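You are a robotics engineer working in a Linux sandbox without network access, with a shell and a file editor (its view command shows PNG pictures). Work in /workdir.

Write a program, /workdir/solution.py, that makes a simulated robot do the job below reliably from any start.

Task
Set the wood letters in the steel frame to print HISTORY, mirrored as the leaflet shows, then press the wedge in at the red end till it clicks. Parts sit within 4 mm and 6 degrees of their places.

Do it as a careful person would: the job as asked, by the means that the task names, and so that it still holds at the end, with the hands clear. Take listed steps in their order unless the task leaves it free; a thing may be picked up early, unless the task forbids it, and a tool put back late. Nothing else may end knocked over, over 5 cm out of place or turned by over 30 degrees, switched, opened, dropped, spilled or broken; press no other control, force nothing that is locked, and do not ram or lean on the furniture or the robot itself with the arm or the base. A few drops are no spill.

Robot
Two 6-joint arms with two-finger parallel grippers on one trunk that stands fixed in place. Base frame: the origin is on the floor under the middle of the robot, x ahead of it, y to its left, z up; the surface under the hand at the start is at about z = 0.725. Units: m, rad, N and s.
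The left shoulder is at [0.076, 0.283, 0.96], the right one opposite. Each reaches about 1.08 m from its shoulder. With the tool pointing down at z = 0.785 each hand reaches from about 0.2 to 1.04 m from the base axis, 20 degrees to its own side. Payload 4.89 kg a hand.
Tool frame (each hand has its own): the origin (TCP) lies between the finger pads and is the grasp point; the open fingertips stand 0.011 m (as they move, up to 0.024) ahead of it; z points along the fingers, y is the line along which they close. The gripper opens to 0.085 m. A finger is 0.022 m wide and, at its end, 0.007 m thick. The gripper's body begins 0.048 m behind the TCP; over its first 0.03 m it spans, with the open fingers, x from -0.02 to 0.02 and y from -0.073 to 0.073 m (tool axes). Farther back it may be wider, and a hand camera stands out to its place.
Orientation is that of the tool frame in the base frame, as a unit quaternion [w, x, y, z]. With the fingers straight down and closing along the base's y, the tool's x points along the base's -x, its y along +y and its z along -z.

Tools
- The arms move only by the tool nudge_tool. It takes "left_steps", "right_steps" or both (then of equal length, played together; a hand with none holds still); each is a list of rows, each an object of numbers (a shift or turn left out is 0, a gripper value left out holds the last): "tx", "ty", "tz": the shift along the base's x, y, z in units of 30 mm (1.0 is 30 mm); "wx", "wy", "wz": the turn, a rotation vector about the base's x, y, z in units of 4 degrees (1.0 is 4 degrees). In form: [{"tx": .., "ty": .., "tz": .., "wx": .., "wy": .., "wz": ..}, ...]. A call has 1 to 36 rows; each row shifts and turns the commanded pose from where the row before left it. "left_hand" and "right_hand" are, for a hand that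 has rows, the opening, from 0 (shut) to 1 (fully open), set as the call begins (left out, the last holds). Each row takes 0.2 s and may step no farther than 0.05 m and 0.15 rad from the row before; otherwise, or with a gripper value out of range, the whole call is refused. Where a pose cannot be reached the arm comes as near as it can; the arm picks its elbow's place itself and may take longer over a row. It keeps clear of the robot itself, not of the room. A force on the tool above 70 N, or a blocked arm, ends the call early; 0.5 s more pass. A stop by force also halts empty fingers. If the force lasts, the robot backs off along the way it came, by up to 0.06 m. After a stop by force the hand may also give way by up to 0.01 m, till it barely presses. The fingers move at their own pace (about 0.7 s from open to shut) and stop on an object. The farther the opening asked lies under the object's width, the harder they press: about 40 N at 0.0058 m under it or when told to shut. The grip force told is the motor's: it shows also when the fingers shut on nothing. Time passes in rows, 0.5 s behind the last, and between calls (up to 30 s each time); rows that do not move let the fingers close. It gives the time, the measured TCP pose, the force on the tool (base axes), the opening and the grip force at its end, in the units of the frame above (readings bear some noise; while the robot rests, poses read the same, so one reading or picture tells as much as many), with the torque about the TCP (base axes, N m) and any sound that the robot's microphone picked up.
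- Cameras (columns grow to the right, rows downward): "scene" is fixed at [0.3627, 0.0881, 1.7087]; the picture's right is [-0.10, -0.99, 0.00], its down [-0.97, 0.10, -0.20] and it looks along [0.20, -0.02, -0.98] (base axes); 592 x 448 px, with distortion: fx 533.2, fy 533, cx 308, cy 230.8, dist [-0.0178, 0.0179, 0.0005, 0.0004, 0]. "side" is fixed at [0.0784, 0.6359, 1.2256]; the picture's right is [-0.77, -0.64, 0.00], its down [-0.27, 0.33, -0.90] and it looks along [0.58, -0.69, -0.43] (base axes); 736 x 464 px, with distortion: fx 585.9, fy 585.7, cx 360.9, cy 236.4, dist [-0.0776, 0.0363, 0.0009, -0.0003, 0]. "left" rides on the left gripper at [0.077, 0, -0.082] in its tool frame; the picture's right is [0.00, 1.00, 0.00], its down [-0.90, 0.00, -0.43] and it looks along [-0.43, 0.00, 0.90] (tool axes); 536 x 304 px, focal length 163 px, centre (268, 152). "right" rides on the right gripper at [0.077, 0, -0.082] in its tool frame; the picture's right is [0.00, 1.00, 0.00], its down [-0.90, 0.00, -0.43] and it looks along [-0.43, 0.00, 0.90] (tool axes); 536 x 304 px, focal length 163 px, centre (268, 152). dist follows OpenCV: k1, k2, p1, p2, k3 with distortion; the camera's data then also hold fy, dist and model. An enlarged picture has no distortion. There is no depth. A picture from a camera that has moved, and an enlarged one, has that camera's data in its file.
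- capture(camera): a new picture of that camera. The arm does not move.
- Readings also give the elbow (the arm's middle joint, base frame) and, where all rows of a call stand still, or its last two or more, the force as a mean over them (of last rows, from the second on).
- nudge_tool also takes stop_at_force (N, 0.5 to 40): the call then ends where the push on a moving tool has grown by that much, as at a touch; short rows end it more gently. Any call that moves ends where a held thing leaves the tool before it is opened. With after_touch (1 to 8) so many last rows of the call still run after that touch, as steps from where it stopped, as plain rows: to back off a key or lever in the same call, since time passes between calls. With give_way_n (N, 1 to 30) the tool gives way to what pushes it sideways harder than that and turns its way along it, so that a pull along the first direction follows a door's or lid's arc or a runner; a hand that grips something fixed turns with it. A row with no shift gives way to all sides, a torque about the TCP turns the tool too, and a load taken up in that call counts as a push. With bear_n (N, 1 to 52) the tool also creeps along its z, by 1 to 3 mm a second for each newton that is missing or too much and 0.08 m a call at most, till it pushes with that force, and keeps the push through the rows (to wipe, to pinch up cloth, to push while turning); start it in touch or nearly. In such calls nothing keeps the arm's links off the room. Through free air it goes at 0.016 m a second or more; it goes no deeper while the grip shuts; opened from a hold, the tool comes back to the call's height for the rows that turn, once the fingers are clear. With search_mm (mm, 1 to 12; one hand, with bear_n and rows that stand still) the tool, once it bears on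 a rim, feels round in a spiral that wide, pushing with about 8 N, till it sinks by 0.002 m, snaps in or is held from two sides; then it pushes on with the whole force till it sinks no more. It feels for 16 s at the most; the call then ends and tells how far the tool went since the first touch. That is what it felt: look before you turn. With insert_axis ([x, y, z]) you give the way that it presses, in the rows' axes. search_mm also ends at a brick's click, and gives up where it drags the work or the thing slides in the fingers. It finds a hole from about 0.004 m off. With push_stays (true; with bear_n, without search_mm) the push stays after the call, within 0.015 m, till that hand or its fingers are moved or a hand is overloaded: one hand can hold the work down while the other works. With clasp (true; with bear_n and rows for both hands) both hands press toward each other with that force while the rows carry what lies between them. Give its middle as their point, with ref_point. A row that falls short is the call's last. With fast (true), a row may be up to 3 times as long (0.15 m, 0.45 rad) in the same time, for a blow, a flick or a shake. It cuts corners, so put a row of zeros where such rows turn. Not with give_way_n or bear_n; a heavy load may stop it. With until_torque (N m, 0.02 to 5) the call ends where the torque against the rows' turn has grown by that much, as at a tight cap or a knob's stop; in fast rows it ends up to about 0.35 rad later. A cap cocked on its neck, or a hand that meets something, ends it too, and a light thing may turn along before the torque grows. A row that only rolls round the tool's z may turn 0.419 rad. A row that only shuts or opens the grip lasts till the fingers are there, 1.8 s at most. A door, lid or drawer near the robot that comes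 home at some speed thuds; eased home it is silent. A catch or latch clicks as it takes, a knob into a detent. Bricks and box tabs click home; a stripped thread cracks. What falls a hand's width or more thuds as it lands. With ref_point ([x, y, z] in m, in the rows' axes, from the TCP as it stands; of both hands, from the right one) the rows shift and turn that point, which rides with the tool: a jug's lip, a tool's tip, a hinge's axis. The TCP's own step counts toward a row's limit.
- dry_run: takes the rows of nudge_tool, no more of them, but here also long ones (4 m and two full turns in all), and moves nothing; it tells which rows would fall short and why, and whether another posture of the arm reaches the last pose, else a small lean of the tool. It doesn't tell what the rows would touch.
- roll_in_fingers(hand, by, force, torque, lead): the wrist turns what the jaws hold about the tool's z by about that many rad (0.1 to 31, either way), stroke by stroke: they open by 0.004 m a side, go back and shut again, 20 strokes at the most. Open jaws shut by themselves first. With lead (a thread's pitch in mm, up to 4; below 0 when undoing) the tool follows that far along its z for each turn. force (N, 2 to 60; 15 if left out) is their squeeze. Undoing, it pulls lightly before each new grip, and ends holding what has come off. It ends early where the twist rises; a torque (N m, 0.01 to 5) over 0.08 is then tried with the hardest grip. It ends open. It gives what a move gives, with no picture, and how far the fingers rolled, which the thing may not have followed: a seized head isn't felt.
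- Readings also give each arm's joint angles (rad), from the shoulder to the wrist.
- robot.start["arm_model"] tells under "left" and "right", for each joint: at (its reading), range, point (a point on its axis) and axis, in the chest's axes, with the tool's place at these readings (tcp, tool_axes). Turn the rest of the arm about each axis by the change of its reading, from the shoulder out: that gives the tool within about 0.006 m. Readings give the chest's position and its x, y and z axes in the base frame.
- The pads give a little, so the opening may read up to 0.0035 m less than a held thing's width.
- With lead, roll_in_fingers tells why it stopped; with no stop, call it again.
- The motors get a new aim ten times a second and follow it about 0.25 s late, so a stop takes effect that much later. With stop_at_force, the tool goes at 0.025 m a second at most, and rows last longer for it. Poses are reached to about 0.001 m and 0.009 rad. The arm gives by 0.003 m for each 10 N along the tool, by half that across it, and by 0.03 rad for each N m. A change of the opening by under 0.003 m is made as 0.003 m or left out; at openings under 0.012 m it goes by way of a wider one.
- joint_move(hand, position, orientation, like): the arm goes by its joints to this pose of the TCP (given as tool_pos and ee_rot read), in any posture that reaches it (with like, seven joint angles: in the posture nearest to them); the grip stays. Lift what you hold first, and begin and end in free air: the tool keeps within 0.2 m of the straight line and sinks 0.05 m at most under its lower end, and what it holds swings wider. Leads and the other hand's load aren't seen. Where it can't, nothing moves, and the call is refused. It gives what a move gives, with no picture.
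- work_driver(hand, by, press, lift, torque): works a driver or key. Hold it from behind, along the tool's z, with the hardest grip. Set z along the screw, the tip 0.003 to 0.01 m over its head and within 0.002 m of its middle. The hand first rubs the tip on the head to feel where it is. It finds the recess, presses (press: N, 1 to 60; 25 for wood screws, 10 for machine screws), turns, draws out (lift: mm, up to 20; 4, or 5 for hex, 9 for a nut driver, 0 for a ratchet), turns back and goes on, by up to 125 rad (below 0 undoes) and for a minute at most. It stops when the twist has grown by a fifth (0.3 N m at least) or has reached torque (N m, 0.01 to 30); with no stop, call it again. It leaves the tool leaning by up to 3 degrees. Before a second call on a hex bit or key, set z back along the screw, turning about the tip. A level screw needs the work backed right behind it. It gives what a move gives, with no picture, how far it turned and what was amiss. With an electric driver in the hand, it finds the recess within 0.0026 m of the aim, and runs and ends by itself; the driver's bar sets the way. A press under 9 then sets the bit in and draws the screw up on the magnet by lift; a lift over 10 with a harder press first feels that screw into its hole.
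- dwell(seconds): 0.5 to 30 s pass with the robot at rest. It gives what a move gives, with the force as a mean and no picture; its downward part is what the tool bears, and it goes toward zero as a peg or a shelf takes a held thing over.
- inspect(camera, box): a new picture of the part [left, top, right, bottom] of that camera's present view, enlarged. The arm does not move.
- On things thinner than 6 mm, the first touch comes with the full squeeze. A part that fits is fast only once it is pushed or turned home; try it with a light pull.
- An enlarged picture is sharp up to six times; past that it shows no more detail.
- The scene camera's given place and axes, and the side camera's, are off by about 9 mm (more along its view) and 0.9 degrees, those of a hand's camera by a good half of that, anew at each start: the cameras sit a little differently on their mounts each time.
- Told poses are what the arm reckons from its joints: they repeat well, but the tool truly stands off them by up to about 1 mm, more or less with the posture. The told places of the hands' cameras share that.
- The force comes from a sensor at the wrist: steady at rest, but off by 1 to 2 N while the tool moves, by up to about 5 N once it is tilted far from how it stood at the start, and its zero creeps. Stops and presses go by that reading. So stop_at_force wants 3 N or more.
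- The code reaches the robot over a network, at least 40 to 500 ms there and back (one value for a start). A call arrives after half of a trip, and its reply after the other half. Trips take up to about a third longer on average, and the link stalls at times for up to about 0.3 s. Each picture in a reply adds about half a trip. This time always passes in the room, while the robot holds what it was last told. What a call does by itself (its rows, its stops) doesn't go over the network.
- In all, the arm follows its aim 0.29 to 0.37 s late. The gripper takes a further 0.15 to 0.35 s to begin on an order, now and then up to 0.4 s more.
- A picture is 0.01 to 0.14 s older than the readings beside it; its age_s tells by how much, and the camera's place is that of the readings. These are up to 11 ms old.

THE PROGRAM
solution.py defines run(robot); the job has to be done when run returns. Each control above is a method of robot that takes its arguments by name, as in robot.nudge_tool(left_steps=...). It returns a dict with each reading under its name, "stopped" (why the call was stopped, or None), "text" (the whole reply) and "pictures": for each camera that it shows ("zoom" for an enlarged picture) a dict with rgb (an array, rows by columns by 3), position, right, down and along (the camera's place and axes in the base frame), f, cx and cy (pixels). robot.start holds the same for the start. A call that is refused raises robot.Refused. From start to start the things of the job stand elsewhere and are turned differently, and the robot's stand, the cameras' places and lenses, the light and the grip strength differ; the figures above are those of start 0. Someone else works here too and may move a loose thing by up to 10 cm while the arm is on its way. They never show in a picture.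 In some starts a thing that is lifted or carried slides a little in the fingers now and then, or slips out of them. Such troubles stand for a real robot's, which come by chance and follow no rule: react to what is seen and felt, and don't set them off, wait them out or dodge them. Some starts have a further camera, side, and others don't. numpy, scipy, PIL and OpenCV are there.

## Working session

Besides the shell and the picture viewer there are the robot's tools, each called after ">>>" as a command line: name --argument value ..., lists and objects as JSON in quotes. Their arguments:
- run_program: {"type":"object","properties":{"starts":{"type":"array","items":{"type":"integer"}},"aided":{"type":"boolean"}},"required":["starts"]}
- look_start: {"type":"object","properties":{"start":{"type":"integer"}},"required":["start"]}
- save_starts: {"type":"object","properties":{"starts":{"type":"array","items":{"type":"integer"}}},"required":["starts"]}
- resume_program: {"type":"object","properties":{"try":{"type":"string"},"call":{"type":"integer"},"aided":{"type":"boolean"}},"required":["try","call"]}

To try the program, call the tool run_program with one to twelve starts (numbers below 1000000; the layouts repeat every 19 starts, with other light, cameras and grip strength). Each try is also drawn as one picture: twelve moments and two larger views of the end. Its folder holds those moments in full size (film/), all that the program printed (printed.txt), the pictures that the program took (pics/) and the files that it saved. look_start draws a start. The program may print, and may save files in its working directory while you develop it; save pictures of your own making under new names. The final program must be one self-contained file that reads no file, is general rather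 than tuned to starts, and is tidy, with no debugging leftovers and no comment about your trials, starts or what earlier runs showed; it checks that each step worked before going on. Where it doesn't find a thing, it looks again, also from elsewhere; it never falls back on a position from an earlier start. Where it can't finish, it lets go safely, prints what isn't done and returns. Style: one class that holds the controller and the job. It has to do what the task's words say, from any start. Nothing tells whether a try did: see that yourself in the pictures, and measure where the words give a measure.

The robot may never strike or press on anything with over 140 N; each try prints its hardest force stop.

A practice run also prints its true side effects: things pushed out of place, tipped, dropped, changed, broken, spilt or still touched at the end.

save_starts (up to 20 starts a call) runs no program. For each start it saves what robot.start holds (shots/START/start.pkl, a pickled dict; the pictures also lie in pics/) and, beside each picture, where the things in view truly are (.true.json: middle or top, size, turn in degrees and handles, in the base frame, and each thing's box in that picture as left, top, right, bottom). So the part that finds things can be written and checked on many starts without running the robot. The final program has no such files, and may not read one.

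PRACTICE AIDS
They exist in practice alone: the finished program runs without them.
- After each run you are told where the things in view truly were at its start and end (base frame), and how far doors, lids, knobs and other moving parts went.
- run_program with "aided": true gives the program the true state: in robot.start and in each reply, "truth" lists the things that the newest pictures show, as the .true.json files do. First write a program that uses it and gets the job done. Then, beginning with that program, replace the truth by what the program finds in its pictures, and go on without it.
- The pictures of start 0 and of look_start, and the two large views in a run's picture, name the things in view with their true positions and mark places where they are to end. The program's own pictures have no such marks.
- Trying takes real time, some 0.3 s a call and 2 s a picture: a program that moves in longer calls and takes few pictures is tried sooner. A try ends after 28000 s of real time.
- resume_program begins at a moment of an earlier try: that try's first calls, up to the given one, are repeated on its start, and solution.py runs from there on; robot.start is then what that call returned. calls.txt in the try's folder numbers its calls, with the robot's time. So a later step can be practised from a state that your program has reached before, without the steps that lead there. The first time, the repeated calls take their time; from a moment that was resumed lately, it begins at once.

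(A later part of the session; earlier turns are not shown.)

>>> run_program --starts '[41,43,45,47]' --aided true

```text
start 41: the program ran to its end; ended at 1216 s after 392 calls; force stops 0; side effects: none; picture: runs/021_start41/film.png
truly, at the start (base frame, m): steel type frame middle [0.539, -0.004, 0.738], turned -101.0 degrees; wood letter h middle [0.52, 0.18, 0.743], turned -84.0 degrees; wood letter i middle [0.518, -0.18, 0.743], turned -90.0 degrees; wood letter s middle [0.6, -0.25, 0.743], turned -95.0 degrees; wood letter t middle [0.657, 0.08, 0.741], turned 126.0 degrees; wood letter o middle [0.643, 0.291, 0.741], turned -39.0 degrees; wood letter r middle [0.546, 0.238, 0.743], turned -133.0 degrees; wood letter y middle [0.602, -0.182, 0.743], turned 180.0 degrees; red locking wedge middle [0.524, -0.225, 0.741], turned -69.0 degrees; blue folder middle [0.865, -0.439, 0.986], turned -89.0 degrees; pocket diary middle [0.696, 0.376, 0.733], turned -94.0 degrees; stack of papers middle [0.865, -0.436, 0.973], turned -90.0 degrees; disc player play key middle [0.881, 0.235, 0.765], slid to -0.0 (shut 0.0, open 0.002); black folder middle [0.867, -0.434, 0.96], turned -90.0 degrees; stack of papers middle [0.865, -0.436, 0.947], turned -91.0 degrees; black folder middle [0.865, -0.435, 0.933], turned -91.0 degrees
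truly, at the end (base frame, m): steel type frame middle [0.539, -0.004, 0.738], turned -101.0 degrees; wood letter h middle [0.52, -0.101, 0.747], turned 79.0 degrees; wood letter i middle [0.525, -0.076, 0.747], turned 79.0 degrees; wood letter s middle [0.529, -0.055, 0.747], turned 79.0 degrees; wood letter t middle [0.534, -0.03, 0.747], turned -101.0 degrees; wood letter o middle [0.54, 0.0, 0.747], turned -101.0 degrees; wood letter r middle [0.42, -0.06, 0.737], turned 150.0 degrees; wood letter y middle [0.602, -0.182, 0.743], turned 180.0 degrees; red locking wedge middle [0.524, -0.225, 0.741], turned -69.0 degrees; in tray middle [0.57, -0.462, 0.747], turned -90.0 degrees; computer mouse middle [0.415, 0.745, 0.746], turned -40.0 degrees; mouse mat middle [0.4, 0.735, 0.726], turned -58.0 degrees; pocket diary middle [0.696, 0.376, 0.733], turned -94.0 degrees
truly, parts that move: disc player play key slides from 0 (shut) to 2 (open) mm: -0 at the start, -0 to -0 on the way, -0 at the end; disc player lid turns from 0 (shut) to 75 (open) degrees: -0 at the start, -0 to -0 on the way, -0 at the end; radio aerial turns from 0 (shut) to 115 (open) degrees: -0 at the start, -0 to -0 on the way, -0 at the end; radio volume dial turns from 0 (shut) to 240 (open) degrees: 0 at the start, 0 to 0 on the way, 0 at the end
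SUM {np.str_('R'): 'before', np.str_('I'): 'after', np.str_('T'): 'after', 'press': 'x'}
SUM JOLT I after -0.005 -0.03 3
Trying again: the frame or the letters in it are not where they were.
Trying again: H is not seen in its place.
Trying again: the frame or the letters in it are not where they were.
SUM JOLT T after -0.047 -0.038 -3
Trying again: the frame or the letters in it are not where they were.
SUM JOLT Rbefore 0.008 0.029 5
Trying again: the frame or the letters in it are not where they were.
Trying again: H is not seen in its place.
Stopped: could not find: H. Not done: H is not set, R is not set, Y is not set, wedge is not set, the wedge is not locked.
SUM cpu 599

start 43: the simulator could not run this start; take another

start 45: the program ran to its end; ended at 1731 s after 738 calls; force stops 0; side effects: none; picture: runs/021_start45/film.png
truly, at the start (base frame, m): steel type frame middle [0.518, 0.017, 0.738], turned -139.0 degrees; wood letter h middle [0.517, 0.196, 0.743], turned 177.0 degrees; wood letter i middle [0.539, -0.211, 0.743], turned 87.0 degrees; wood letter s middle [0.6, -0.25, 0.743], turned -95.0 degrees; wood letter t middle [0.68, 0.168, 0.737], turned 179.0 degrees; wood letter o middle [0.632, 0.269, 0.743], turned -81.0 degrees; wood letter r middle [0.518, 0.247, 0.743], turned 90.0 degrees; wood letter y middle [0.602, -0.182, 0.743], turned 180.0 degrees; red locking wedge middle [0.536, -0.255, 0.741], turned -19.0 degrees; blue folder middle [0.865, -0.439, 0.986], turned -89.0 degrees; stack of papers middle [0.865, -0.436, 0.973], turned -90.0 degrees; black folder middle [0.867, -0.434, 0.96], turned -90.0 degrees; stack of papers middle [0.865, -0.436, 0.947], turned -91.0 degrees; black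 folder middle [0.865, -0.435, 0.933], turned -91.0 degrees; stack of papers middle [0.863, -0.437, 0.885], turned -90.0 degrees; stack of papers middle [0.866, -0.438, 0.875], turned -91.0 degrees
truly, at the end (base frame, m): steel type frame middle [0.519, 0.018, 0.738], turned -138.0 degrees; wood letter h middle [0.442, -0.037, 0.758], turned -43.0 degrees; wood letter i middle [0.468, -0.028, 0.747], turned 41.0 degrees; wood letter s middle [0.519, -0.12, 0.743], turned -150.0 degrees; wood letter t middle [0.68, 0.168, 0.737], turned 179.0 degrees; wood letter o middle [0.632, 0.269, 0.743], turned -81.0 degrees; wood letter r middle [0.518, 0.247, 0.743], turned 90.0 degrees; wood letter y middle [0.602, -0.182, 0.743], turned 180.0 degrees; red locking wedge middle [0.536, -0.255, 0.741], turned -18.0 degrees; in tray middle [0.57, -0.462, 0.747], turned -90.0 degrees; mouse mat middle [0.4, 0.735, 0.726], turned -58.0 degrees; pocket diary middle [0.718, 0.405, 0.733], turned -81.0 degrees
truly, parts that move: disc player play key slides from 0 (shut) to 2 (open) mm: -0 at the start, -0 to -0 on the way, -0 at the end; disc player lid turns from 0 (shut) to 75 (open) degrees: -0 at the start, -0 to -0 on the way, -0 at the end; radio power switch slides from 0 (shut) to 14 (open) mm: 0 at the start, 0 to 0 on the way, 0 at the end
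SUM {np.str_('S'): 'before', np.str_('O'): 'after', np.str_('Y'): 'after', 'press': 'x'}
SUM JOLT Sbefore -0.027 -0.013 1
Trying again: the frame or the letters in it are not where they were.
Trying again: H is not seen in its place.
Trying again: H slipped out of the fingers.
Trying again: H did not go into the slot.
Trying again: H did not go into the slot.
Trying again: H did not go into the slot.
Trying again: H did not go into the slot.
Trying again: H did not go into the slot.
Trying again: H did not go into the slot.
Trying again: H did not go into the slot.
Trying again: H did not go into the slot.
Trying again: H slipped out of the fingers.
Stopped: could not find: H. Not done: H is not set, S is not set, T is not set, O is not set, R is not set, Y is not set, wedge is not set, the wedge is not locked.
SUM cpu 627

start 47: the program ran to its end; ended at 811 s after 390 calls; force stops 0; side effects: none; picture: runs/021_start47/film.png
truly, at the start (base frame, m): steel type frame middle [0.552, 0.0, 0.738], turned -90.0 degrees; wood letter h middle [0.465, 0.131, 0.741], turned -95.0 degrees; wood letter i middle [0.481, -0.156, 0.743], turned 41.0 degrees; wood letter s middle [0.6, -0.25, 0.743], turned -95.0 degrees; wood letter t middle [0.637, 0.196, 0.743], turned 168.0 degrees; wood letter o middle [0.641, 0.276, 0.743], turned -49.0 degrees; wood letter r middle [0.534, 0.244, 0.743], turned -31.0 degrees; wood letter y middle [0.602, -0.182, 0.743], turned 180.0 degrees; red locking wedge middle [0.54, -0.237, 0.741], turned -135.0 degrees; pocket diary middle [0.673, 0.372, 0.733], turned -97.0 degrees; blue folder middle [0.865, -0.439, 0.986], turned -89.0 degrees; stack of papers middle [0.865, -0.436, 0.973], turned -90.0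 degrees; black folder middle [0.867, -0.434, 0.96], turned -90.0 degrees; stack of papers middle [0.865, -0.436, 0.947], turned -91.0 degrees; in tray middle [0.57, -0.462, 0.747], turned -90.0 degrees; black folder middle [0.865, -0.435, 0.933], turned -91.0 degrees
truly, at the end (base frame, m): steel type frame middle [0.552, 0.0, 0.738], turned -90.0 degrees; wood letter h middle [0.552, -0.099, 0.747], turned -90.0 degrees; wood letter i middle [0.553, -0.073, 0.747], turned -90.0 degrees; wood letter s middle [0.552, -0.052, 0.747], turned 90.0 degrees; wood letter t middle [0.552, -0.027, 0.747], turned -90.0 degrees; wood letter o middle [0.552, 0.003, 0.747], turned -90.0 degrees; wood letter r middle [0.552, 0.035, 0.747], turned -90.0 degrees; wood letter y middle [0.553, 0.064, 0.747], turned -90.0 degrees; red locking wedge middle [0.552, 0.089, 0.745], turned -90.0 degrees; in tray middle [0.57, -0.462, 0.747], turned -90.0 degrees; computer mouse middle [0.415, 0.745, 0.746], turned -40.0 degrees; mouse mat middle [0.4, 0.735, 0.726], turned -58.0 degrees; pocket diary middle [0.673, 0.372, 0.733], turned -97.0 degrees
truly, parts that move: disc player play key slides from 0 (shut) to 2 (open) mm: -0 at the start, -0 to -0 on the way, -0 at the end; disc player lid turns from 0 (shut) to 75 (open) degrees: -0 at the start, -0 to -0 on the way, -0 at the end; radio volume dial turns from 0 (shut) to 240 (open) degrees: 0 at the start, 0 to 0 on the way, 0 at the end
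SUM {np.str_('R'): 'before', np.str_('wedge'): 'after', np.str_('T'): 'after', 'press': 'x'}
Trying again: the frame or the letters in it are not where they were.
SUM JOLT T after 0.038 -0.047 -10
Trying again: the frame or the letters in it are not where they were.
SUM JOLT Rbefore -0.014 0.005 0
Trying again: the frame or the letters in it are not where they were.
SUM JOLT wedge after -0.047 -0.037 9
SUM JOLT press -0.008 -0.013 1
Trying again: the frame is not where it was.
Trying again: wedge is not seen in its place.
HISTORY is set and the wedge has clicked home.
SUM cpu 159
```

```bash
cd /workdir; ls; wc -l p*.py; ls runs | tail -20
```

```text
build.sh
c12.npy
cal.py
col.py
dev.py
dev1.py
dev2.py
dev3.py
ed.py
fault.py
fault2.py
g1.py
k1.py
k2.py
k3.py
l1.py
l2.py
l3.py
l4.py
l5.py
l6.py
meas.py
meas2.py
meas3.py
mont.py
off.py
p1_head.py
p2_see.py
p2b_find.py
p2c_study.py
p2d_survey.py
p3_move.py
p4_job.py
p5_run.py
pics
runs
shots
show.py
solution.py
start0
t1.py
t10.py
t2.py
t3.py
t4.py
t5.py
t6.py
t7.py
t8.py
t9.py
tr.py
w1.py
w2.py
w3.py
w4.py
w5.py
xp.py
  327 p1_head.py
  243 p2_see.py
   16 p2b_find.py
  120 p2c_study.py
  141 p2d_survey.py
  112 p3_move.py
  374 p4_job.py
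    2 p5_run.py
 1335 total
014_start37
015_start37
016_start40
016_start49
016_start55
016_start56
017_start59
017_start68
017_start74
017_start75
018_start42
018_start46
018_start51
018_start93
019_start93
020_start51
020_start68
021_start41
021_start45
021_start47
```

```bash
cd /workdir; cat p1_head.py p2_see.py
```

```text
"""Sets the wood letters HISTORY in the steel frame and locks them with the red wedge.

Everything is measured with the hand cameras, by fitting edge models of the parts to enlarged
pictures. Poses are 4 x 4 matrices in the base frame; units are m, rad and N.
"""
import re
from functools import lru_cache
from itertools import product
from types import SimpleNamespace

import cv2
import numpy as np
from scipy.optimize import least_squares
from scipy.spatial.transform import Rotation

MM = 0.001
DEG = np.pi / 180
X, Y, Z = np.eye(3)

# A part's origin is the middle of its body; x runs along the line of type, y to the head of the
# letter and z out of its face.
WORD = "HISTORY"
WEDGE = "wedge"
PARTS = (*WORD, WEDGE)
WIDTH = {name: mm * MM for name, mm in zip(PARTS, (32, 18, 24, 26, 34, 30, 28, 20))}
LENGTH, BODY, RELIEF = 40 * MM, 20.4 * MM, 3 * MM
REVERSIBLE = ("H", "I", "S", "O", WEDGE)

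# The frame's origin is under the middle of its slot; the red end lies toward -x.
FRAME = "frame"
SLOT = np.array([107.3, 20.45]) * MM
OUTSIDE = SLOT + 16 * MM
FLOOR, RIM = 4 * MM, 14 * MM
STRIPE = np.array([[-120.6, -33.6], [-110.4, 33.6]]) * MM
PATCH = np.array([[-106.9, -20.0], [-86.9, 20.0]]) * MM

DESK, BOARD = 0.725, 0.731
TRAY_HEIGHT, LEAFLET_SLOPE = 45 * MM, 63 * DEG
WORK_AREA = np.array([[0.30, -0.56], [0.86, 0.56]])
# Where a hand stands to look over the desk: x, y to its own side, and tilt.
OVERVIEWS = ((0.64, 0.18, 8 * DEG), (0.55, 0.09, 16 * DEG), (0.66, 0.29, 4 * DEG), (0.58, 0.24, 12 * DEG))
NEAR_OVERVIEW = (0.53, 0.03, 8 * DEG)
MOST_STEPS = 45

SIDE = {"left": 1, "right": -1}
FULL_OPENING = 0.085
PAD_WIDTH = 22 * MM
TRAVEL_HEIGHT = 0.815
PARKING = np.array([0.40, 0.48, 0.95])
WRIST_LINK, WRIST_TO_TCP, ARM_STRETCH, TWIST_LIMIT = 0.1, 0.242, 0.80, 2.95
TIP_OVER_FOOT = 12 * MM         # keeps the fingers above the frame's rim
ENOUGH_ROOM, AMPLE_ROOM = 2.5 * MM, 5 * MM
SIDE_GIVE = 0.17 * MM           # per newton across the tool
ROW_SHIFT, ROW_TURN, ROWS_PER_CALL = 30 * MM, 4 * DEG, 36

# Pictures are held as (log brightness, log red/green, log blue/green). These mixtures of the three
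# rise across the outline of a letter's inked face, into red paint, and from the desk to bare wood.
OFF_INK, REDNESS, GREEN = np.array([(0.35, 1, -1), (0, 1, 1), (1, -1 / 3, -1 / 3)], np.float32)
PLAIN_EDGE, INK_EDGE, RED_EDGE = range(3)

# How far a fit may stray from its guess (m, rad).
ANY_WAY = (0.01, 0.01, 0.01, 0.3, 0.3, 0.3)
SAME_LEVEL = (1e-3, 1e-3, 1e-6, 1e-5, 1e-5, 0.02)
SIDEWAYS_ONLY = (1e-6, 1e-3, 1e-6, 1e-5, 1e-5, 0.02)
SAME_TILT = (1e-3, 1e-3, 2e-3, 1e-5, 1e-5, 0.02)
BETWEEN_PADS = (0.01, 0.01, 0.01, 1e-5, 0.3, 1e-5)


class Setback(Exception):
    """A step has failed in a way that a new look and a new attempt can mend."""


class Unfinished(Exception):
    """The job cannot be carried on."""


def make_pose(position=(0, 0, 0), axes=np.eye(3)):
    pose = np.eye(4)
    pose[:3, :3], pose[:3, 3] = axes, position
    return pose


def turn(vector):
    return Rotation.from_rotvec(vector).as_matrix()


def turn_between(start, end):
    """The rotation vector that takes one pose's axes to another's."""
    return Rotation.from_matrix(end[:3, :3] @ start[:3, :3].T).as_rotvec()


def swing(start, end):
    """The shortest rotation vector that takes one direction to another."""
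    axis = np.cross(start, end)
    return axis / max(np.linalg.norm(axis), 1e-9) * np.arctan2(np.linalg.norm(axis), start @ end)


def shifted(pose, shift=(0, 0, 0), rotation=(0, 0, 0)):
    """The pose shifted, and turned about its own origin, in base axes."""
    return make_pose(pose[:3, 3] + shift, turn(rotation) @ pose[:3, :3])


def carry(pose, points):
    return points @ pose[:3, :3].T + pose[:3, 3]


def wrap(angle):
    return (angle + np.pi) % (2 * np.pi) - np.pi


def heading(pose):
    return np.arctan2(pose[1, 0], pose[0, 0])


def pointing_down(yaw, tilt=0.0):
    """Tool axes with the fingers down; a positive tilt lifts the camera."""
    return turn(yaw * Z) @ np.diag([-1.0, 1.0, -1.0]) @ turn(tilt * Y)


def grid(*axes):
    return np.stack(np.meshgrid(*axes, indexing="ij"), -1).reshape(-1, len(axes)).astype(float)


def spread(limit, step):
    count = int(limit / step + 1e-6)
    return np.arange(-count, count + 1) * step


def rectangle(low, high):
    return [(low[0], low[1]), (high[0], low[1]), (high[0], high[1]), (low[0], high[1])]


def box(low, high):
    """A box as its pose and its half sizes."""
    low, high = np.array(low, float), np.array(high, float)
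    return make_pose((low + high) / 2), np.abs(high - low) / 2


def box_distance(points, solid):
    """How far each point lies outside the box; negative inside it."""
    pose, half = solid
    over = np.abs((points - pose[:3, 3]) @ pose[:3, :3]) - half
    return np.linalg.norm(np.maximum(over, 0), axis=-1) + np.minimum(over.max(-1), 0)


def box_points(solids):
    """Points spread through the boxes, their corners among them."""
    return np.concatenate([carry(pose, grid(*(np.linspace(-h, h, min(int(h / (3 * MM)) + 2, 7)) for h in half)))
                           for pose, half in solids])


def hidden(points, eye, solids):
    """Which points have one of the boxes between them and the eye."""
    result = np.zeros(len(points), bool)
    for pose, half in solids:
        start = (points - pose[:3, 3]) @ pose[:3, :3]
        way = (eye - points) @ pose[:3, :3] + 1e-12
        ends = (-half - start) / way, (half - start) / way
        enter, leave = np.minimum(*ends).max(1), np.maximum(*ends).min(1)
        result |= (enter < leave) & (leave > 0) & (enter < 1)
    return result


def glyph_outlines(letter):
    """The outlines of a letter's mirrored face, each running with the ink on its left."""
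    def arc(centre, radii, first, last):
        angles = np.radians(np.linspace(first, last, abs(last - first) // 15 + 1))
        return [tuple(p) for p in centre + radii * np.c_[np.cos(angles), np.sin(angles)]]

    def with_half_turn(points):
        return points + [(-x, -y) for x, y in points]

    def with_mirror(points):
        return points + [(-x, y) for x, y in points[::-1]]

    outlines = {
        "H": [with_mirror([(8, -3.25), (8, -18), (14.5, -18), (14.5, 18), (8, 18), (8, 3.25)])],
        "I": [with_mirror([(7.5, -18), (7.5, -11.5), (3.25, -11.5), (3.25, 11.5), (7.5, 11.5), (7.5, 18)])],
        "S": [with_half_turn(arc((0, 7.375), (10.5, 10.625), -90, 160) + arc((0, 7.375), (4, 4.125), 160, -90))],
        "T": [with_mirror([(3.25, -18), (3.25, 11.5), (11.5, 11.5), (11.5, 18)])],
        "O": [with_half_turn(arc((0, 4), (15.5, 14), 0, 180)), with_half_turn(arc((0, 4), (9, 7.5), 180, 0))],
        "R": [[(-13.5, -18), (-6, -18), (1.9, -4.5), (7, -4.5), (7, -18), (13.5, -18), (13.5, 18)]
              + arc((-2.25, 6.75), (11.25, 11.25), 90, 253),
              [(7, 11.5), (7, 2)] + arc((-2.25, 6.75), (4.75, 4.75), 270, 90)],
        "Y": [with_mirror([(3.25, -18), (3.25, -3), (12.75, 18), (5.6, 18), (0, 5.5)])],
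    }
    return [np.array(outline) * MM for outline in outlines[letter]]


def edge_points(start, end, face, other_face, kind, spacing):
    """Rows of (point, direction, the normals of the two faces that meet there, kind of edge)."""
    length = np.linalg.norm(end - start)
    count = int(round(length / spacing))
    return [np.r_[start + (end - start) * (k + 0.5) / count, (end - start) / length, face, other_face, kind]
            for k in range(count)]


def outline_edges(outline, height, kind=PLAIN_EDGE, spacing=2 * MM):
    """Edge points round a level outline that faces up."""
    corners = np.c_[outline, np.full(len(outline), height)]
    rows = []
    for start, end in zip(corners, np.roll(corners, -1, 0)):
        if np.any(start != end):
            outward = np.cross(end - start, Z) / np.linalg.norm(end - start)
            rows += edge_points(start, end, Z, outward, kind, spacing)
    return rows


def body_edges(levels, spacing=3 * MM):
    """Edge points of a body that is given by its half width, half length and z at each level, from the foot up."""
    rings = np.array([[(*corner, z) for corner in rectangle((-x, -y), (x, y))] for x, y, z in levels])
    sides, rises = np.roll(rings, -1, 1) - rings, np.diff(rings, axis=0)
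    flanks = np.cross(sides[:-1], rises)
    flanks /= np.linalg.norm(flanks, axis=2, keepdims=True)
    faces = np.concatenate([[[-Z] * 4], flanks, [[Z] * 4]])
    rows = []
    for level, k in product(range(len(rings)), range(4)):
        corner = rings[level, k]
        rows += edge_points(corner, corner + sides[level, k], *faces[level:level + 2, k], PLAIN_EDGE, spacing)
        if level < len(rises):
            rows += edge_points(corner, corner + rises[level, k], *flanks[level, [k - 1, k]], PLAIN_EDGE, spacing)
    return rows


def build_model(name):
    """The edges of a part or of the frame, and the boxes that it fills."""
    if name == FRAME:
        rows = outline_edges(rectangle(*STRIPE), RIM, RED_EDGE)
        rows += [row for row in outline_edges(rectangle(*PATCH), FLOOR, RED_EDGE) if row[9] > 0.5]
        for half, height, sense in ((OUTSIDE, RIM - MM, 1), (OUTSIDE - MM, RIM, 1),
                                    (SLOT + 1.5 * MM, RIM, -1), (SLOT, RIM - 1.5 * MM, -1)):
            rows += outline_edges(rectangle(-half, half)[::sense], height, spacing=4 * MM)
        solids = [box((*-OUTSIDE, 0), (*OUTSIDE, FLOOR)),
                  box((-OUTSIDE[0] - 16 * MM, -13 * MM, 0), (-OUTSIDE[0], 13 * MM, 9 * MM))]
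        for sign in (-1, 1):
            solids += [box((-OUTSIDE[0], sign * SLOT[1], 0), (OUTSIDE[0], sign * OUTSIDE[1], RIM)),
                       box((sign * SLOT[0], -OUTSIDE[1], 0), (sign * OUTSIDE[0], OUTSIDE[1], RIM))]
        cores = [(pose, half - 1.6 * MM) for pose, half in solids]
    else:
        half = size_of(name) / 2
        if name == WEDGE:
            levels = (7, 18.6, -10.3), (10.1, 20.2, -3.3), (10.1, 20.2, 9.2), (9.3, 19.4, 10.3)
            rows = body_edges(np.array(levels) * MM)
            solids, cores = [box(-half, half)], []
        else:
            rows = body_edges((half + 0.1 * MM * (X + Y)) * [(1, 1, -1), (1, 1, 1)])
            for outline in glyph_outlines(name):
                rows += outline_edges(outline, BODY / 2 + RELIEF, INK_EDGE, 1.5 * MM)
            solids, cores = [box(-half, half + RELIEF * Z)], [box(0.3 * MM - half, half - 0.3 * MM)]
    rows = np.array(rows)
    return SimpleNamespace(points=rows[:, :3], along=rows[:, 3:6], face=rows[:, 6:9], other_face=rows[:, 9:12],
                           kind=rows[:, 12].astype(int), solids=solids, cores=cores)


def paint(outlines, low, high, pixel):
    """A picture of filled outlines over a rectangle, with x along its columns and y along its rows."""
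    size = np.round((np.array(high) - low) / pixel).astype(int)
    corner = (np.array(low) + high - size * pixel) / 2
    fine = np.zeros(size[::-1] * 8, np.float32)
    cv2.fillPoly(fine, [np.round((np.array(o) - corner) / pixel * 8).astype(np.int32) for o in outlines], 1)
    return cv2.GaussianBlur(cv2.resize(fine, tuple(size.tolist()), interpolation=cv2.INTER_AREA), (0, 0), 0.7)


def best_fit(fits):
    return max(fits, key=lambda fit: fit[1])


def borne_out(name, pose, score, expected=False):
    """Whether a fit has found enough of the model's edges; fewer will do where the thing is known to be."""
    inked = score > 0 and name in WORD and axis_up(pose)[2] > 0
    anywhere, where_expected = (0.4, 0.33) if name == FRAME else (0.6, 0.46) if inked else (0.52, 0.38)
    return score >= (where_expected if expected else anywhere)


def size_of(name):
    return np.array([WIDTH[name], LENGTH, BODY])


def axis_up(pose):
    """The part's own axis that points most nearly up."""
    index = np.abs(pose[2, :3]).argmax()
    return np.eye(3)[index] * np.sign(pose[2, index])


def resting(name, place, up, yaw, level=BOARD):
    """The pose of a part that rests on a level surface with this axis of its own up."""
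    axes = turn(yaw * Z) @ turn(swing(up, Z) if up[2] > -1 else np.pi * Y)
    return make_pose((*place[:2], level + np.abs(up) @ size_of(name) / 2), axes)


def leaning(poses, angle):
    """Each pose as it is, and tipped by the angle over each of its four sides."""
    axes = (0 * X, X, -X, Y, -Y, Z, -Z) if angle else (0 * X,)
    return [pose @ make_pose(axes=turn(angle * axis)) for pose in poses for axis in axes if not axis @ axis_up(pose)]


def make_grasp(name, up, closing, tip, lean=0.0, drawback=0.0):
    """A hold on a part, in its own axes: the fingers come from `up`, lean about `closing` and end at `tip`."""
    ahead, width = turn(lean * closing) @ -up, np.abs(closing) @ size_of(name)
    axes = np.column_stack([np.cross(closing, ahead), closing, ahead])
    tool = make_pose(tip - ahead * tip_reach(width), axes)
    return SimpleNamespace(tool=tool, grip=np.linalg.inv(tool), width=width, drawback=drawback)


def tip_reach(opening):
    """How far the fingertips stand ahead of the TCP."""
    return np.interp(opening, (0, 0.025, 0.04, 0.051, 0.07, 0.085), (23.7, 23.6, 22.0, 20.4, 16.0, 10.6)) * MM


def hand_solids(opening):
    """Boxes that enclose the gripper, its camera and the wrist, in the tool frame; the fingers come first."""
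    tip, inner, solids = tip_reach(opening), opening / 2, []
    for half_width, thickness, first, last in ((11, 7, 0, 38), (9, 14, 8, 45), (14, 22, 40, 70)):
        for sign in (-1, 1):
            solids.append(box((-half_width * MM, sign * inner, tip - last * MM),
                              (half_width * MM, sign * (inner + thickness * MM), tip - first * MM)))
    span = 0.062 + 0.011 * opening / FULL_OPENING
    return solids + [box((-0.02, -span, -0.078), (0.02, span, -0.048)),
                     box((-0.04, -0.045, -0.28), (0.04, 0.045, -0.078)),
                     box((0.058, -0.022, -0.122), (0.104, 0.022, -0.074))]


@lru_cache(maxsize=None)
def hand_points(opening):
    return box_points(hand_solids(opening))


class Typesetter:
    """The controller and the job."""

    def __init__(self, robot):
        self.robot = robot
        self.reading = robot.start
        self.models = {name: build_model(name) for name in (*PARTS, FRAME)}
        self.lens, self.mount, self.aim, self.shoulder = {}, {}, {}, {}
        for hand in SIDE:
            picture, arm = robot.start["pictures"][hand], robot.start["arm_model"][hand]
            self.lens[hand] = SimpleNamespace(
                f=picture["f"], centre=np.array([picture["cx"], picture["cy"]]),
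                size=np.array(picture["rgb"].shape[1::-1]),
                on_tool=np.linalg.inv(self.tool(hand)) @ self.told_camera(picture))
            self.mount[hand] = np.eye(4)    # the camera's true place, seen from its told one
            self.aim[hand] = self.tool(hand)
            pivot = np.array(arm["point"][0])
            self.shoulder[hand] = (pivot + robot.start["chest position"], (arm["tcp"] - pivot) @ arm["axis"][1])
        self.calibrated = set()
        self.wood_hue = {}      # bare wood as each hand's camera shows it
        self.moves_reckoned = dict.fromkeys(SIDE, 1)
        self.overviews = {}
        self.furniture = []     # boxes round the leaflet, the tray and the paper racks
        self.bumps = []         # boxes where the fingers met something that was not seen
        self.poses = {}         # where the frame and the loose parts are
        self.sightings = {}     # the views that each loose part's pose rests on
        self.seated = {}        # where the set parts are, in the frame's own axes
        self.held = None        # the part in a hand: name, hand, width and pose in the tool frame
        self.unchecked = None   # a part that has to be looked for, and where
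        self.doubt_frame = False
        self.clicked = False

    # ---------------------------------------------------------------- what is where

    def pose_of(self, name):
        if self.held and self.held.name == name:
            return self.tool(self.held.hand) @ self.held.grip
        if name in self.seated and FRAME in self.poses:
            return self.poses[FRAME] @ self.seated[name]
        return self.poses.get(name)

    def solids(self, without=()):
        """The boxes filled by the frame and the parts."""
        return [(self.pose_of(name) @ pose, half) for name, model in self.models.items()
                if name not in without and self.pose_of(name) is not None for pose, half in model.solids]

    # ---------------------------------------------------------------- pictures

    @staticmethod
    def told_camera(picture):
        axes = np.column_stack([picture["right"], picture["down"], picture["along"]])
        return make_pose(picture["position"], Rotation.from_matrix(axes).as_matrix())

    def snap(self, hand, centre, half_height):
        """An enlarged picture of a part of a hand camera's view, given in shares of the view's size."""
        size = self.lens[hand].size
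        half = size * np.clip(half_height, 1 / 12, 1 / 2)
        centre = np.clip(size * centre, half, size - half)
        corners = [int(round(value)) for value in (*(centre - half), *(centre + half))]
        return self.develop(hand, self.robot.inspect(camera=hand, box=corners)["pictures"]["zoom"])

    def develop(self, hand, picture):
        red, green, blue = cv2.split(np.log(cv2.GaussianBlur(picture["rgb"].astype(np.float32), (0, 0), 1) + 8))
        tool = self.tool(hand)
        return SimpleNamespace(
            hand=hand, told=self.told_camera(picture), f=picture["f"], size=np.array(red.shape[::-1]),
            centre=np.array([picture["cx"], picture["cy"]]),
            colour=np.dstack([(red + green + blue) / 3, red - green, blue - green]),
            fingers=[(tool @ pose, half) for pose, half in hand_solids(self.opening(hand))[:7]])

    def look(self, hand, point, radius):
        """An enlarged picture of what lies within the radius round the point."""
        lens = self.lens[hand]
        seen = carry(np.linalg.inv(self.tool(hand) @ lens.on_tool @ self.mount[hand]), point)
        scale = lens.f / max(seen[2], 0.01)
        return self.snap(hand, (lens.centre + scale * seen[:2]) / lens.size, scale * radius / lens.size[1])

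    def camera(self, view):
        return view.told @ self.mount[view.hand]

    def project(self, view, points):
        camera = self.camera(view)
        seen = (points - camera[:3, 3]) @ camera[:3, :3]
        return view.centre + view.f * seen[..., :2] / np.maximum(seen[..., 2:], 0.01)

    def pixel_size(self, view, point):
        camera = self.camera(view)
        return (point - camera[:3, 3]) @ camera[:3, 2] / view.f

    @staticmethod
    def sample(image, pixels):
        """The image's values at a table of pixel positions; zero outside it."""
        return np.concatenate([cv2.remap(image, rows.astype(np.float32), None, cv2.INTER_LINEAR)
                               for rows in np.array_split(pixels, len(pixels) // 30000 + 1)])

    def plan_view(self, view, image, height, pixel, yaw=0.0):
        """The image as it lies on a level plane, with each pixel's place and whether it was seen."""
        axes = turn(yaw * Z)[:2, :2]
        corners = np.array(rectangle(*WORK_AREA)) @ axes
        steps = [np.arange(low, high, pixel) for low, high in zip(corners.min(0), corners.max(0))]
        places = np.dstack(np.meshgrid(*steps)) @ axes.T
        pixels = self.project(view, np.dstack([places, np.full(places.shape[:2], height)]))
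        seen = np.all((pixels > 0) & (pixels < view.size - 1) & (places > WORK_AREA[0]) & (places < WORK_AREA[1]), 2)
        return self.sample(image, pixels), places, seen

    # ---------------------------------------------------------------- fitting the models

    def find_edges(self, name, view, pose, reach):
        """For each visible point of the model, the edges that cross its normal within the reach."""
        model, eye = self.models[name], self.camera(view)[:3, 3]
        points = carry(pose, model.points)
        toward = (eye - points) @ pose[:3, :3]
        toward /= np.linalg.norm(toward, axis=1)[:, None]
        facing, other_facing = (model.face * toward).sum(1), (model.other_face * toward).sum(1)
        pixels = self.project(view, points)
        visible = (np.maximum(facing, other_facing) > 0.1) & np.all((pixels > 4) & (pixels < view.size - 5), 1)
        others = [(place, half - 0.8 * MM) for place, half in self.solids((name, *self.seated) if name == FRAME
                                                                          else (name,))]
        if name == FRAME:
            others += [(pose @ self.seated[part] @ place, half) for part in self.seated
                       for place, half in self.models[part].solids]
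        others += [(pose @ place, half) for place, half in model.cores] + view.fingers
        visible[visible] = ~hidden(points[visible], eye, others)
        if visible.sum() < 8:
            return None

        points, pixels = points[visible], pixels[visible]
        along = self.project(view, points + 0.1 * MM * model.along[visible] @ pose[:3, :3].T) - pixels
        along /= np.linalg.norm(along, axis=1)[:, None]
        outward = np.c_[-along[:, 1], along[:, 0]]
        scale = self.pixel_size(view, points.mean(0))
        span = int(reach / scale) + 4
        offsets = np.arange(-span, span + 1)
        lines = np.clip(pixels[:, None] + offsets[:, None] * outward[:, None], 2, view.size - 3)
        profile = np.mean([self.sample(view.colour, lines + k * along[:, None]) for k in (-2, 0, 2)], 0)
        slope = np.gradient(profile, axis=1)

        kind = np.where(facing > 0.2, model.kind, PLAIN_EDGE)[visible]
        strength = np.linalg.norm(slope, axis=2) / 0.025
        strength[kind == INK_EDGE] = slope[kind == INK_EDGE] @ OFF_INK / 0.04
        strength[kind == RED_EDGE] = slope[kind == RED_EDGE] @ -REDNESS / 0.03
        before, peak, after = strength[:, :-2], strength[:, 1:-1], strength[:, 2:]
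        is_peak = (peak > before) & (peak >= after) & (peak > 0.4)
        bend = np.minimum(before - 2 * peak + after, -1e-6)
        return SimpleNamespace(
            view=view, points=model.points[visible], pixels=pixels, outward=outward, scale=scale, kind=kind,
            offset=offsets[1:-1] + is_peak * (before - after) / (2 * bend),
            weight=is_peak * peak ** 2 / (1 + peak ** 2))

    def pull(self, edges, pose, blur):
        """Each point's distance to the edges near it (pixels), their weight, and how the pose moves it."""
        points = carry(pose, edges.points)
        pixels = self.project(edges.view, points)
        gaps = edges.offset - ((pixels - edges.pixels) * edges.outward).sum(1)[:, None]
        weights = edges.weight * np.exp(-0.5 * (gaps / max(blur / edges.scale, 1.0)) ** 2)
        total = weights.sum(1)
        rates = np.column_stack([((self.project(edges.view, points + 1e-5 * axis) - pixels) * edges.outward).sum(1)
                                 for axis in (X, Y, Z)]) / 1e-5
        return ((weights * gaps).sum(1) / (total + 1e-9), np.minimum(total, 1),
                np.c_[rates, np.cross(points - pose[:3, 3], rates)])

    def fit(self, name, views, guess, reach=3 * MM, freedom=ANY_WAY, axes=np.eye(3)):
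        """The pose near the guess that lays the model on the views' edges, and the share of it that they bear out."""
        root = np.kron(np.eye(2), axes) / freedom
        pose, stiffness = guess, root @ root.T
        for blur in (reach / 2, reach / 4, 0.4 * MM, 0.25 * MM):
            found = [edges for view in views if (edges := self.find_edges(name, view, pose, 3 * blur))]
            if not found:
                return guess, 0.0
            for _ in range(6):
                matrix = stiffness.copy()
                vector = stiffness @ np.r_[guess[:3, 3] - pose[:3, 3], turn_between(pose, guess)]
                for edges in found:
                    gaps, weights, rates = self.pull(edges, pose, blur)
                    weights = weights * np.where(edges.kind == PLAIN_EDGE, 0.4, 1) / (1 + blur / edges.scale) ** 2
                    matrix += rates.T @ (rates * weights[:, None])
                    vector += rates.T @ (gaps * weights)
                step = np.linalg.solve(matrix, vector)
                pose = shifted(pose, step[:3], step[3:])
        support = np.concatenate([self.pull(edges, pose, 0.3 * MM)[1] for edges in found])
        return pose, support.sum() / (len(support) + 10)

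    def edge_field(self, view, blur):
        """The strength and doubled direction of a view's edges, smeared over so many pixels."""
        across, down = (cv2.Sobel(view.colour, -1, *order, scale=1 / 8) for order in ((1, 0), (0, 1)))
        xx, xy, yy = (across * across).sum(2), (across * down).sum(2), (down * down).sum(2)
        field = np.dstack([xx - yy, 2 * xy]) / (xx + yy + 0.04 ** 2)[..., None]
        return cv2.GaussianBlur(field, (0, 0), blur)

    def search(self, name, views, guesses, shifts, step, tries=4, wary=False, **options):
        """Tries every guess at every shift against the views' edges, and fits the most promising.

        A wary search gives no credit to a pose that is not plausible.
        """
        model = self.models[name]
        pick = slice(None, None, len(model.points) // 120 + 1)
        fields = [self.edge_field(view, max(0.5 * step / self.pixel_size(view, guesses[0][:3, 3]), 1))
                  for view in views]
        ranked = []
        for guess in guesses:
            points = carry(guess, model.points[pick])
            votes, count = np.zeros(len(shifts)), 10
            for view, field in zip(views, fields):
                toward = (self.camera(view)[:3, 3] - points) @ guess[:3, :3]
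                visible = (model.face[pick] * toward).sum(1) > 0
                visible |= (model.kind[pick] == PLAIN_EDGE) & ((model.other_face[pick] * toward).sum(1) > 0)
                if not visible.any():
                    continue
                ahead = points[visible] + 0.1 * MM * model.along[pick][visible] @ guess[:3, :3].T
                along = self.project(view, ahead) - self.project(view, points[visible])
                doubled = 2 * np.arctan2(along[:, 1], along[:, 0])
                values = self.sample(field, self.project(view, points[visible] + shifts[:, None]))
                votes -= values[..., 0] @ np.cos(doubled) + values[..., 1] @ np.sin(doubled)
                count += visible.sum()
            ranked.append((votes.max() / count, shifted(guess, shifts[votes.argmax()])))
        ranked.sort(key=lambda entry: -entry[0])
        fits = [self.fit(name, views, pose, reach=max(step, 2 * MM), **options) for _, pose in ranked[:tries]]
        return best_fit((pose, 0.0 if wary and not self.plausible(name, views, pose) else score) for pose, score in fits)

    def match_patterns(self, view, image, height, patterns, pixel=1.5 * MM):
        """Where each pattern lies best on a level plane, as (correlation, name, pose)."""
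        if not patterns:
            return []
        image = cv2.GaussianBlur(image, (0, 0), max(0.4 * pixel / self.pixel_size(view, [*WORK_AREA.mean(0), height]), 0.3))
        matches = []
        for yaw in np.arange(0, np.pi, 7.5 * DEG):
            plan, places, seen = self.plan_view(view, image, height, pixel, yaw)
            plan += np.random.default_rng(0).normal(0, 0.03, plan.shape).astype(np.float32)
            for (name, shape), half_turns in product(patterns.items(), (0, 1)):
                if half_turns and name in REVERSIBLE:
                    continue
                pattern = np.rot90(paint(*shape, pixel), 2 * half_turns).copy()
                scores = cv2.matchTemplate(plan, pattern, cv2.TM_CCOEFF_NORMED)
                rows, columns = pattern.shape
                scores *= seen[rows // 2:, columns // 2:][:scores.shape[0], :scores.shape[1]]
                for _ in range(3):
                    _, score, _, (column, row) = cv2.minMaxLoc(scores)
                    middle = (places[row, column] + places[row + rows - 1, column + columns - 1]) / 2
                    pose = make_pose((*middle, height), turn((yaw + half_turns * np.pi) * Z))
                    matches.append((score, name, pose @ make_pose((*-np.add(*shape[1:]) / 2, 0))))
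                    cv2.circle(scores, (column, row), int(0.025 / pixel), 0, -1)
        return matches
```

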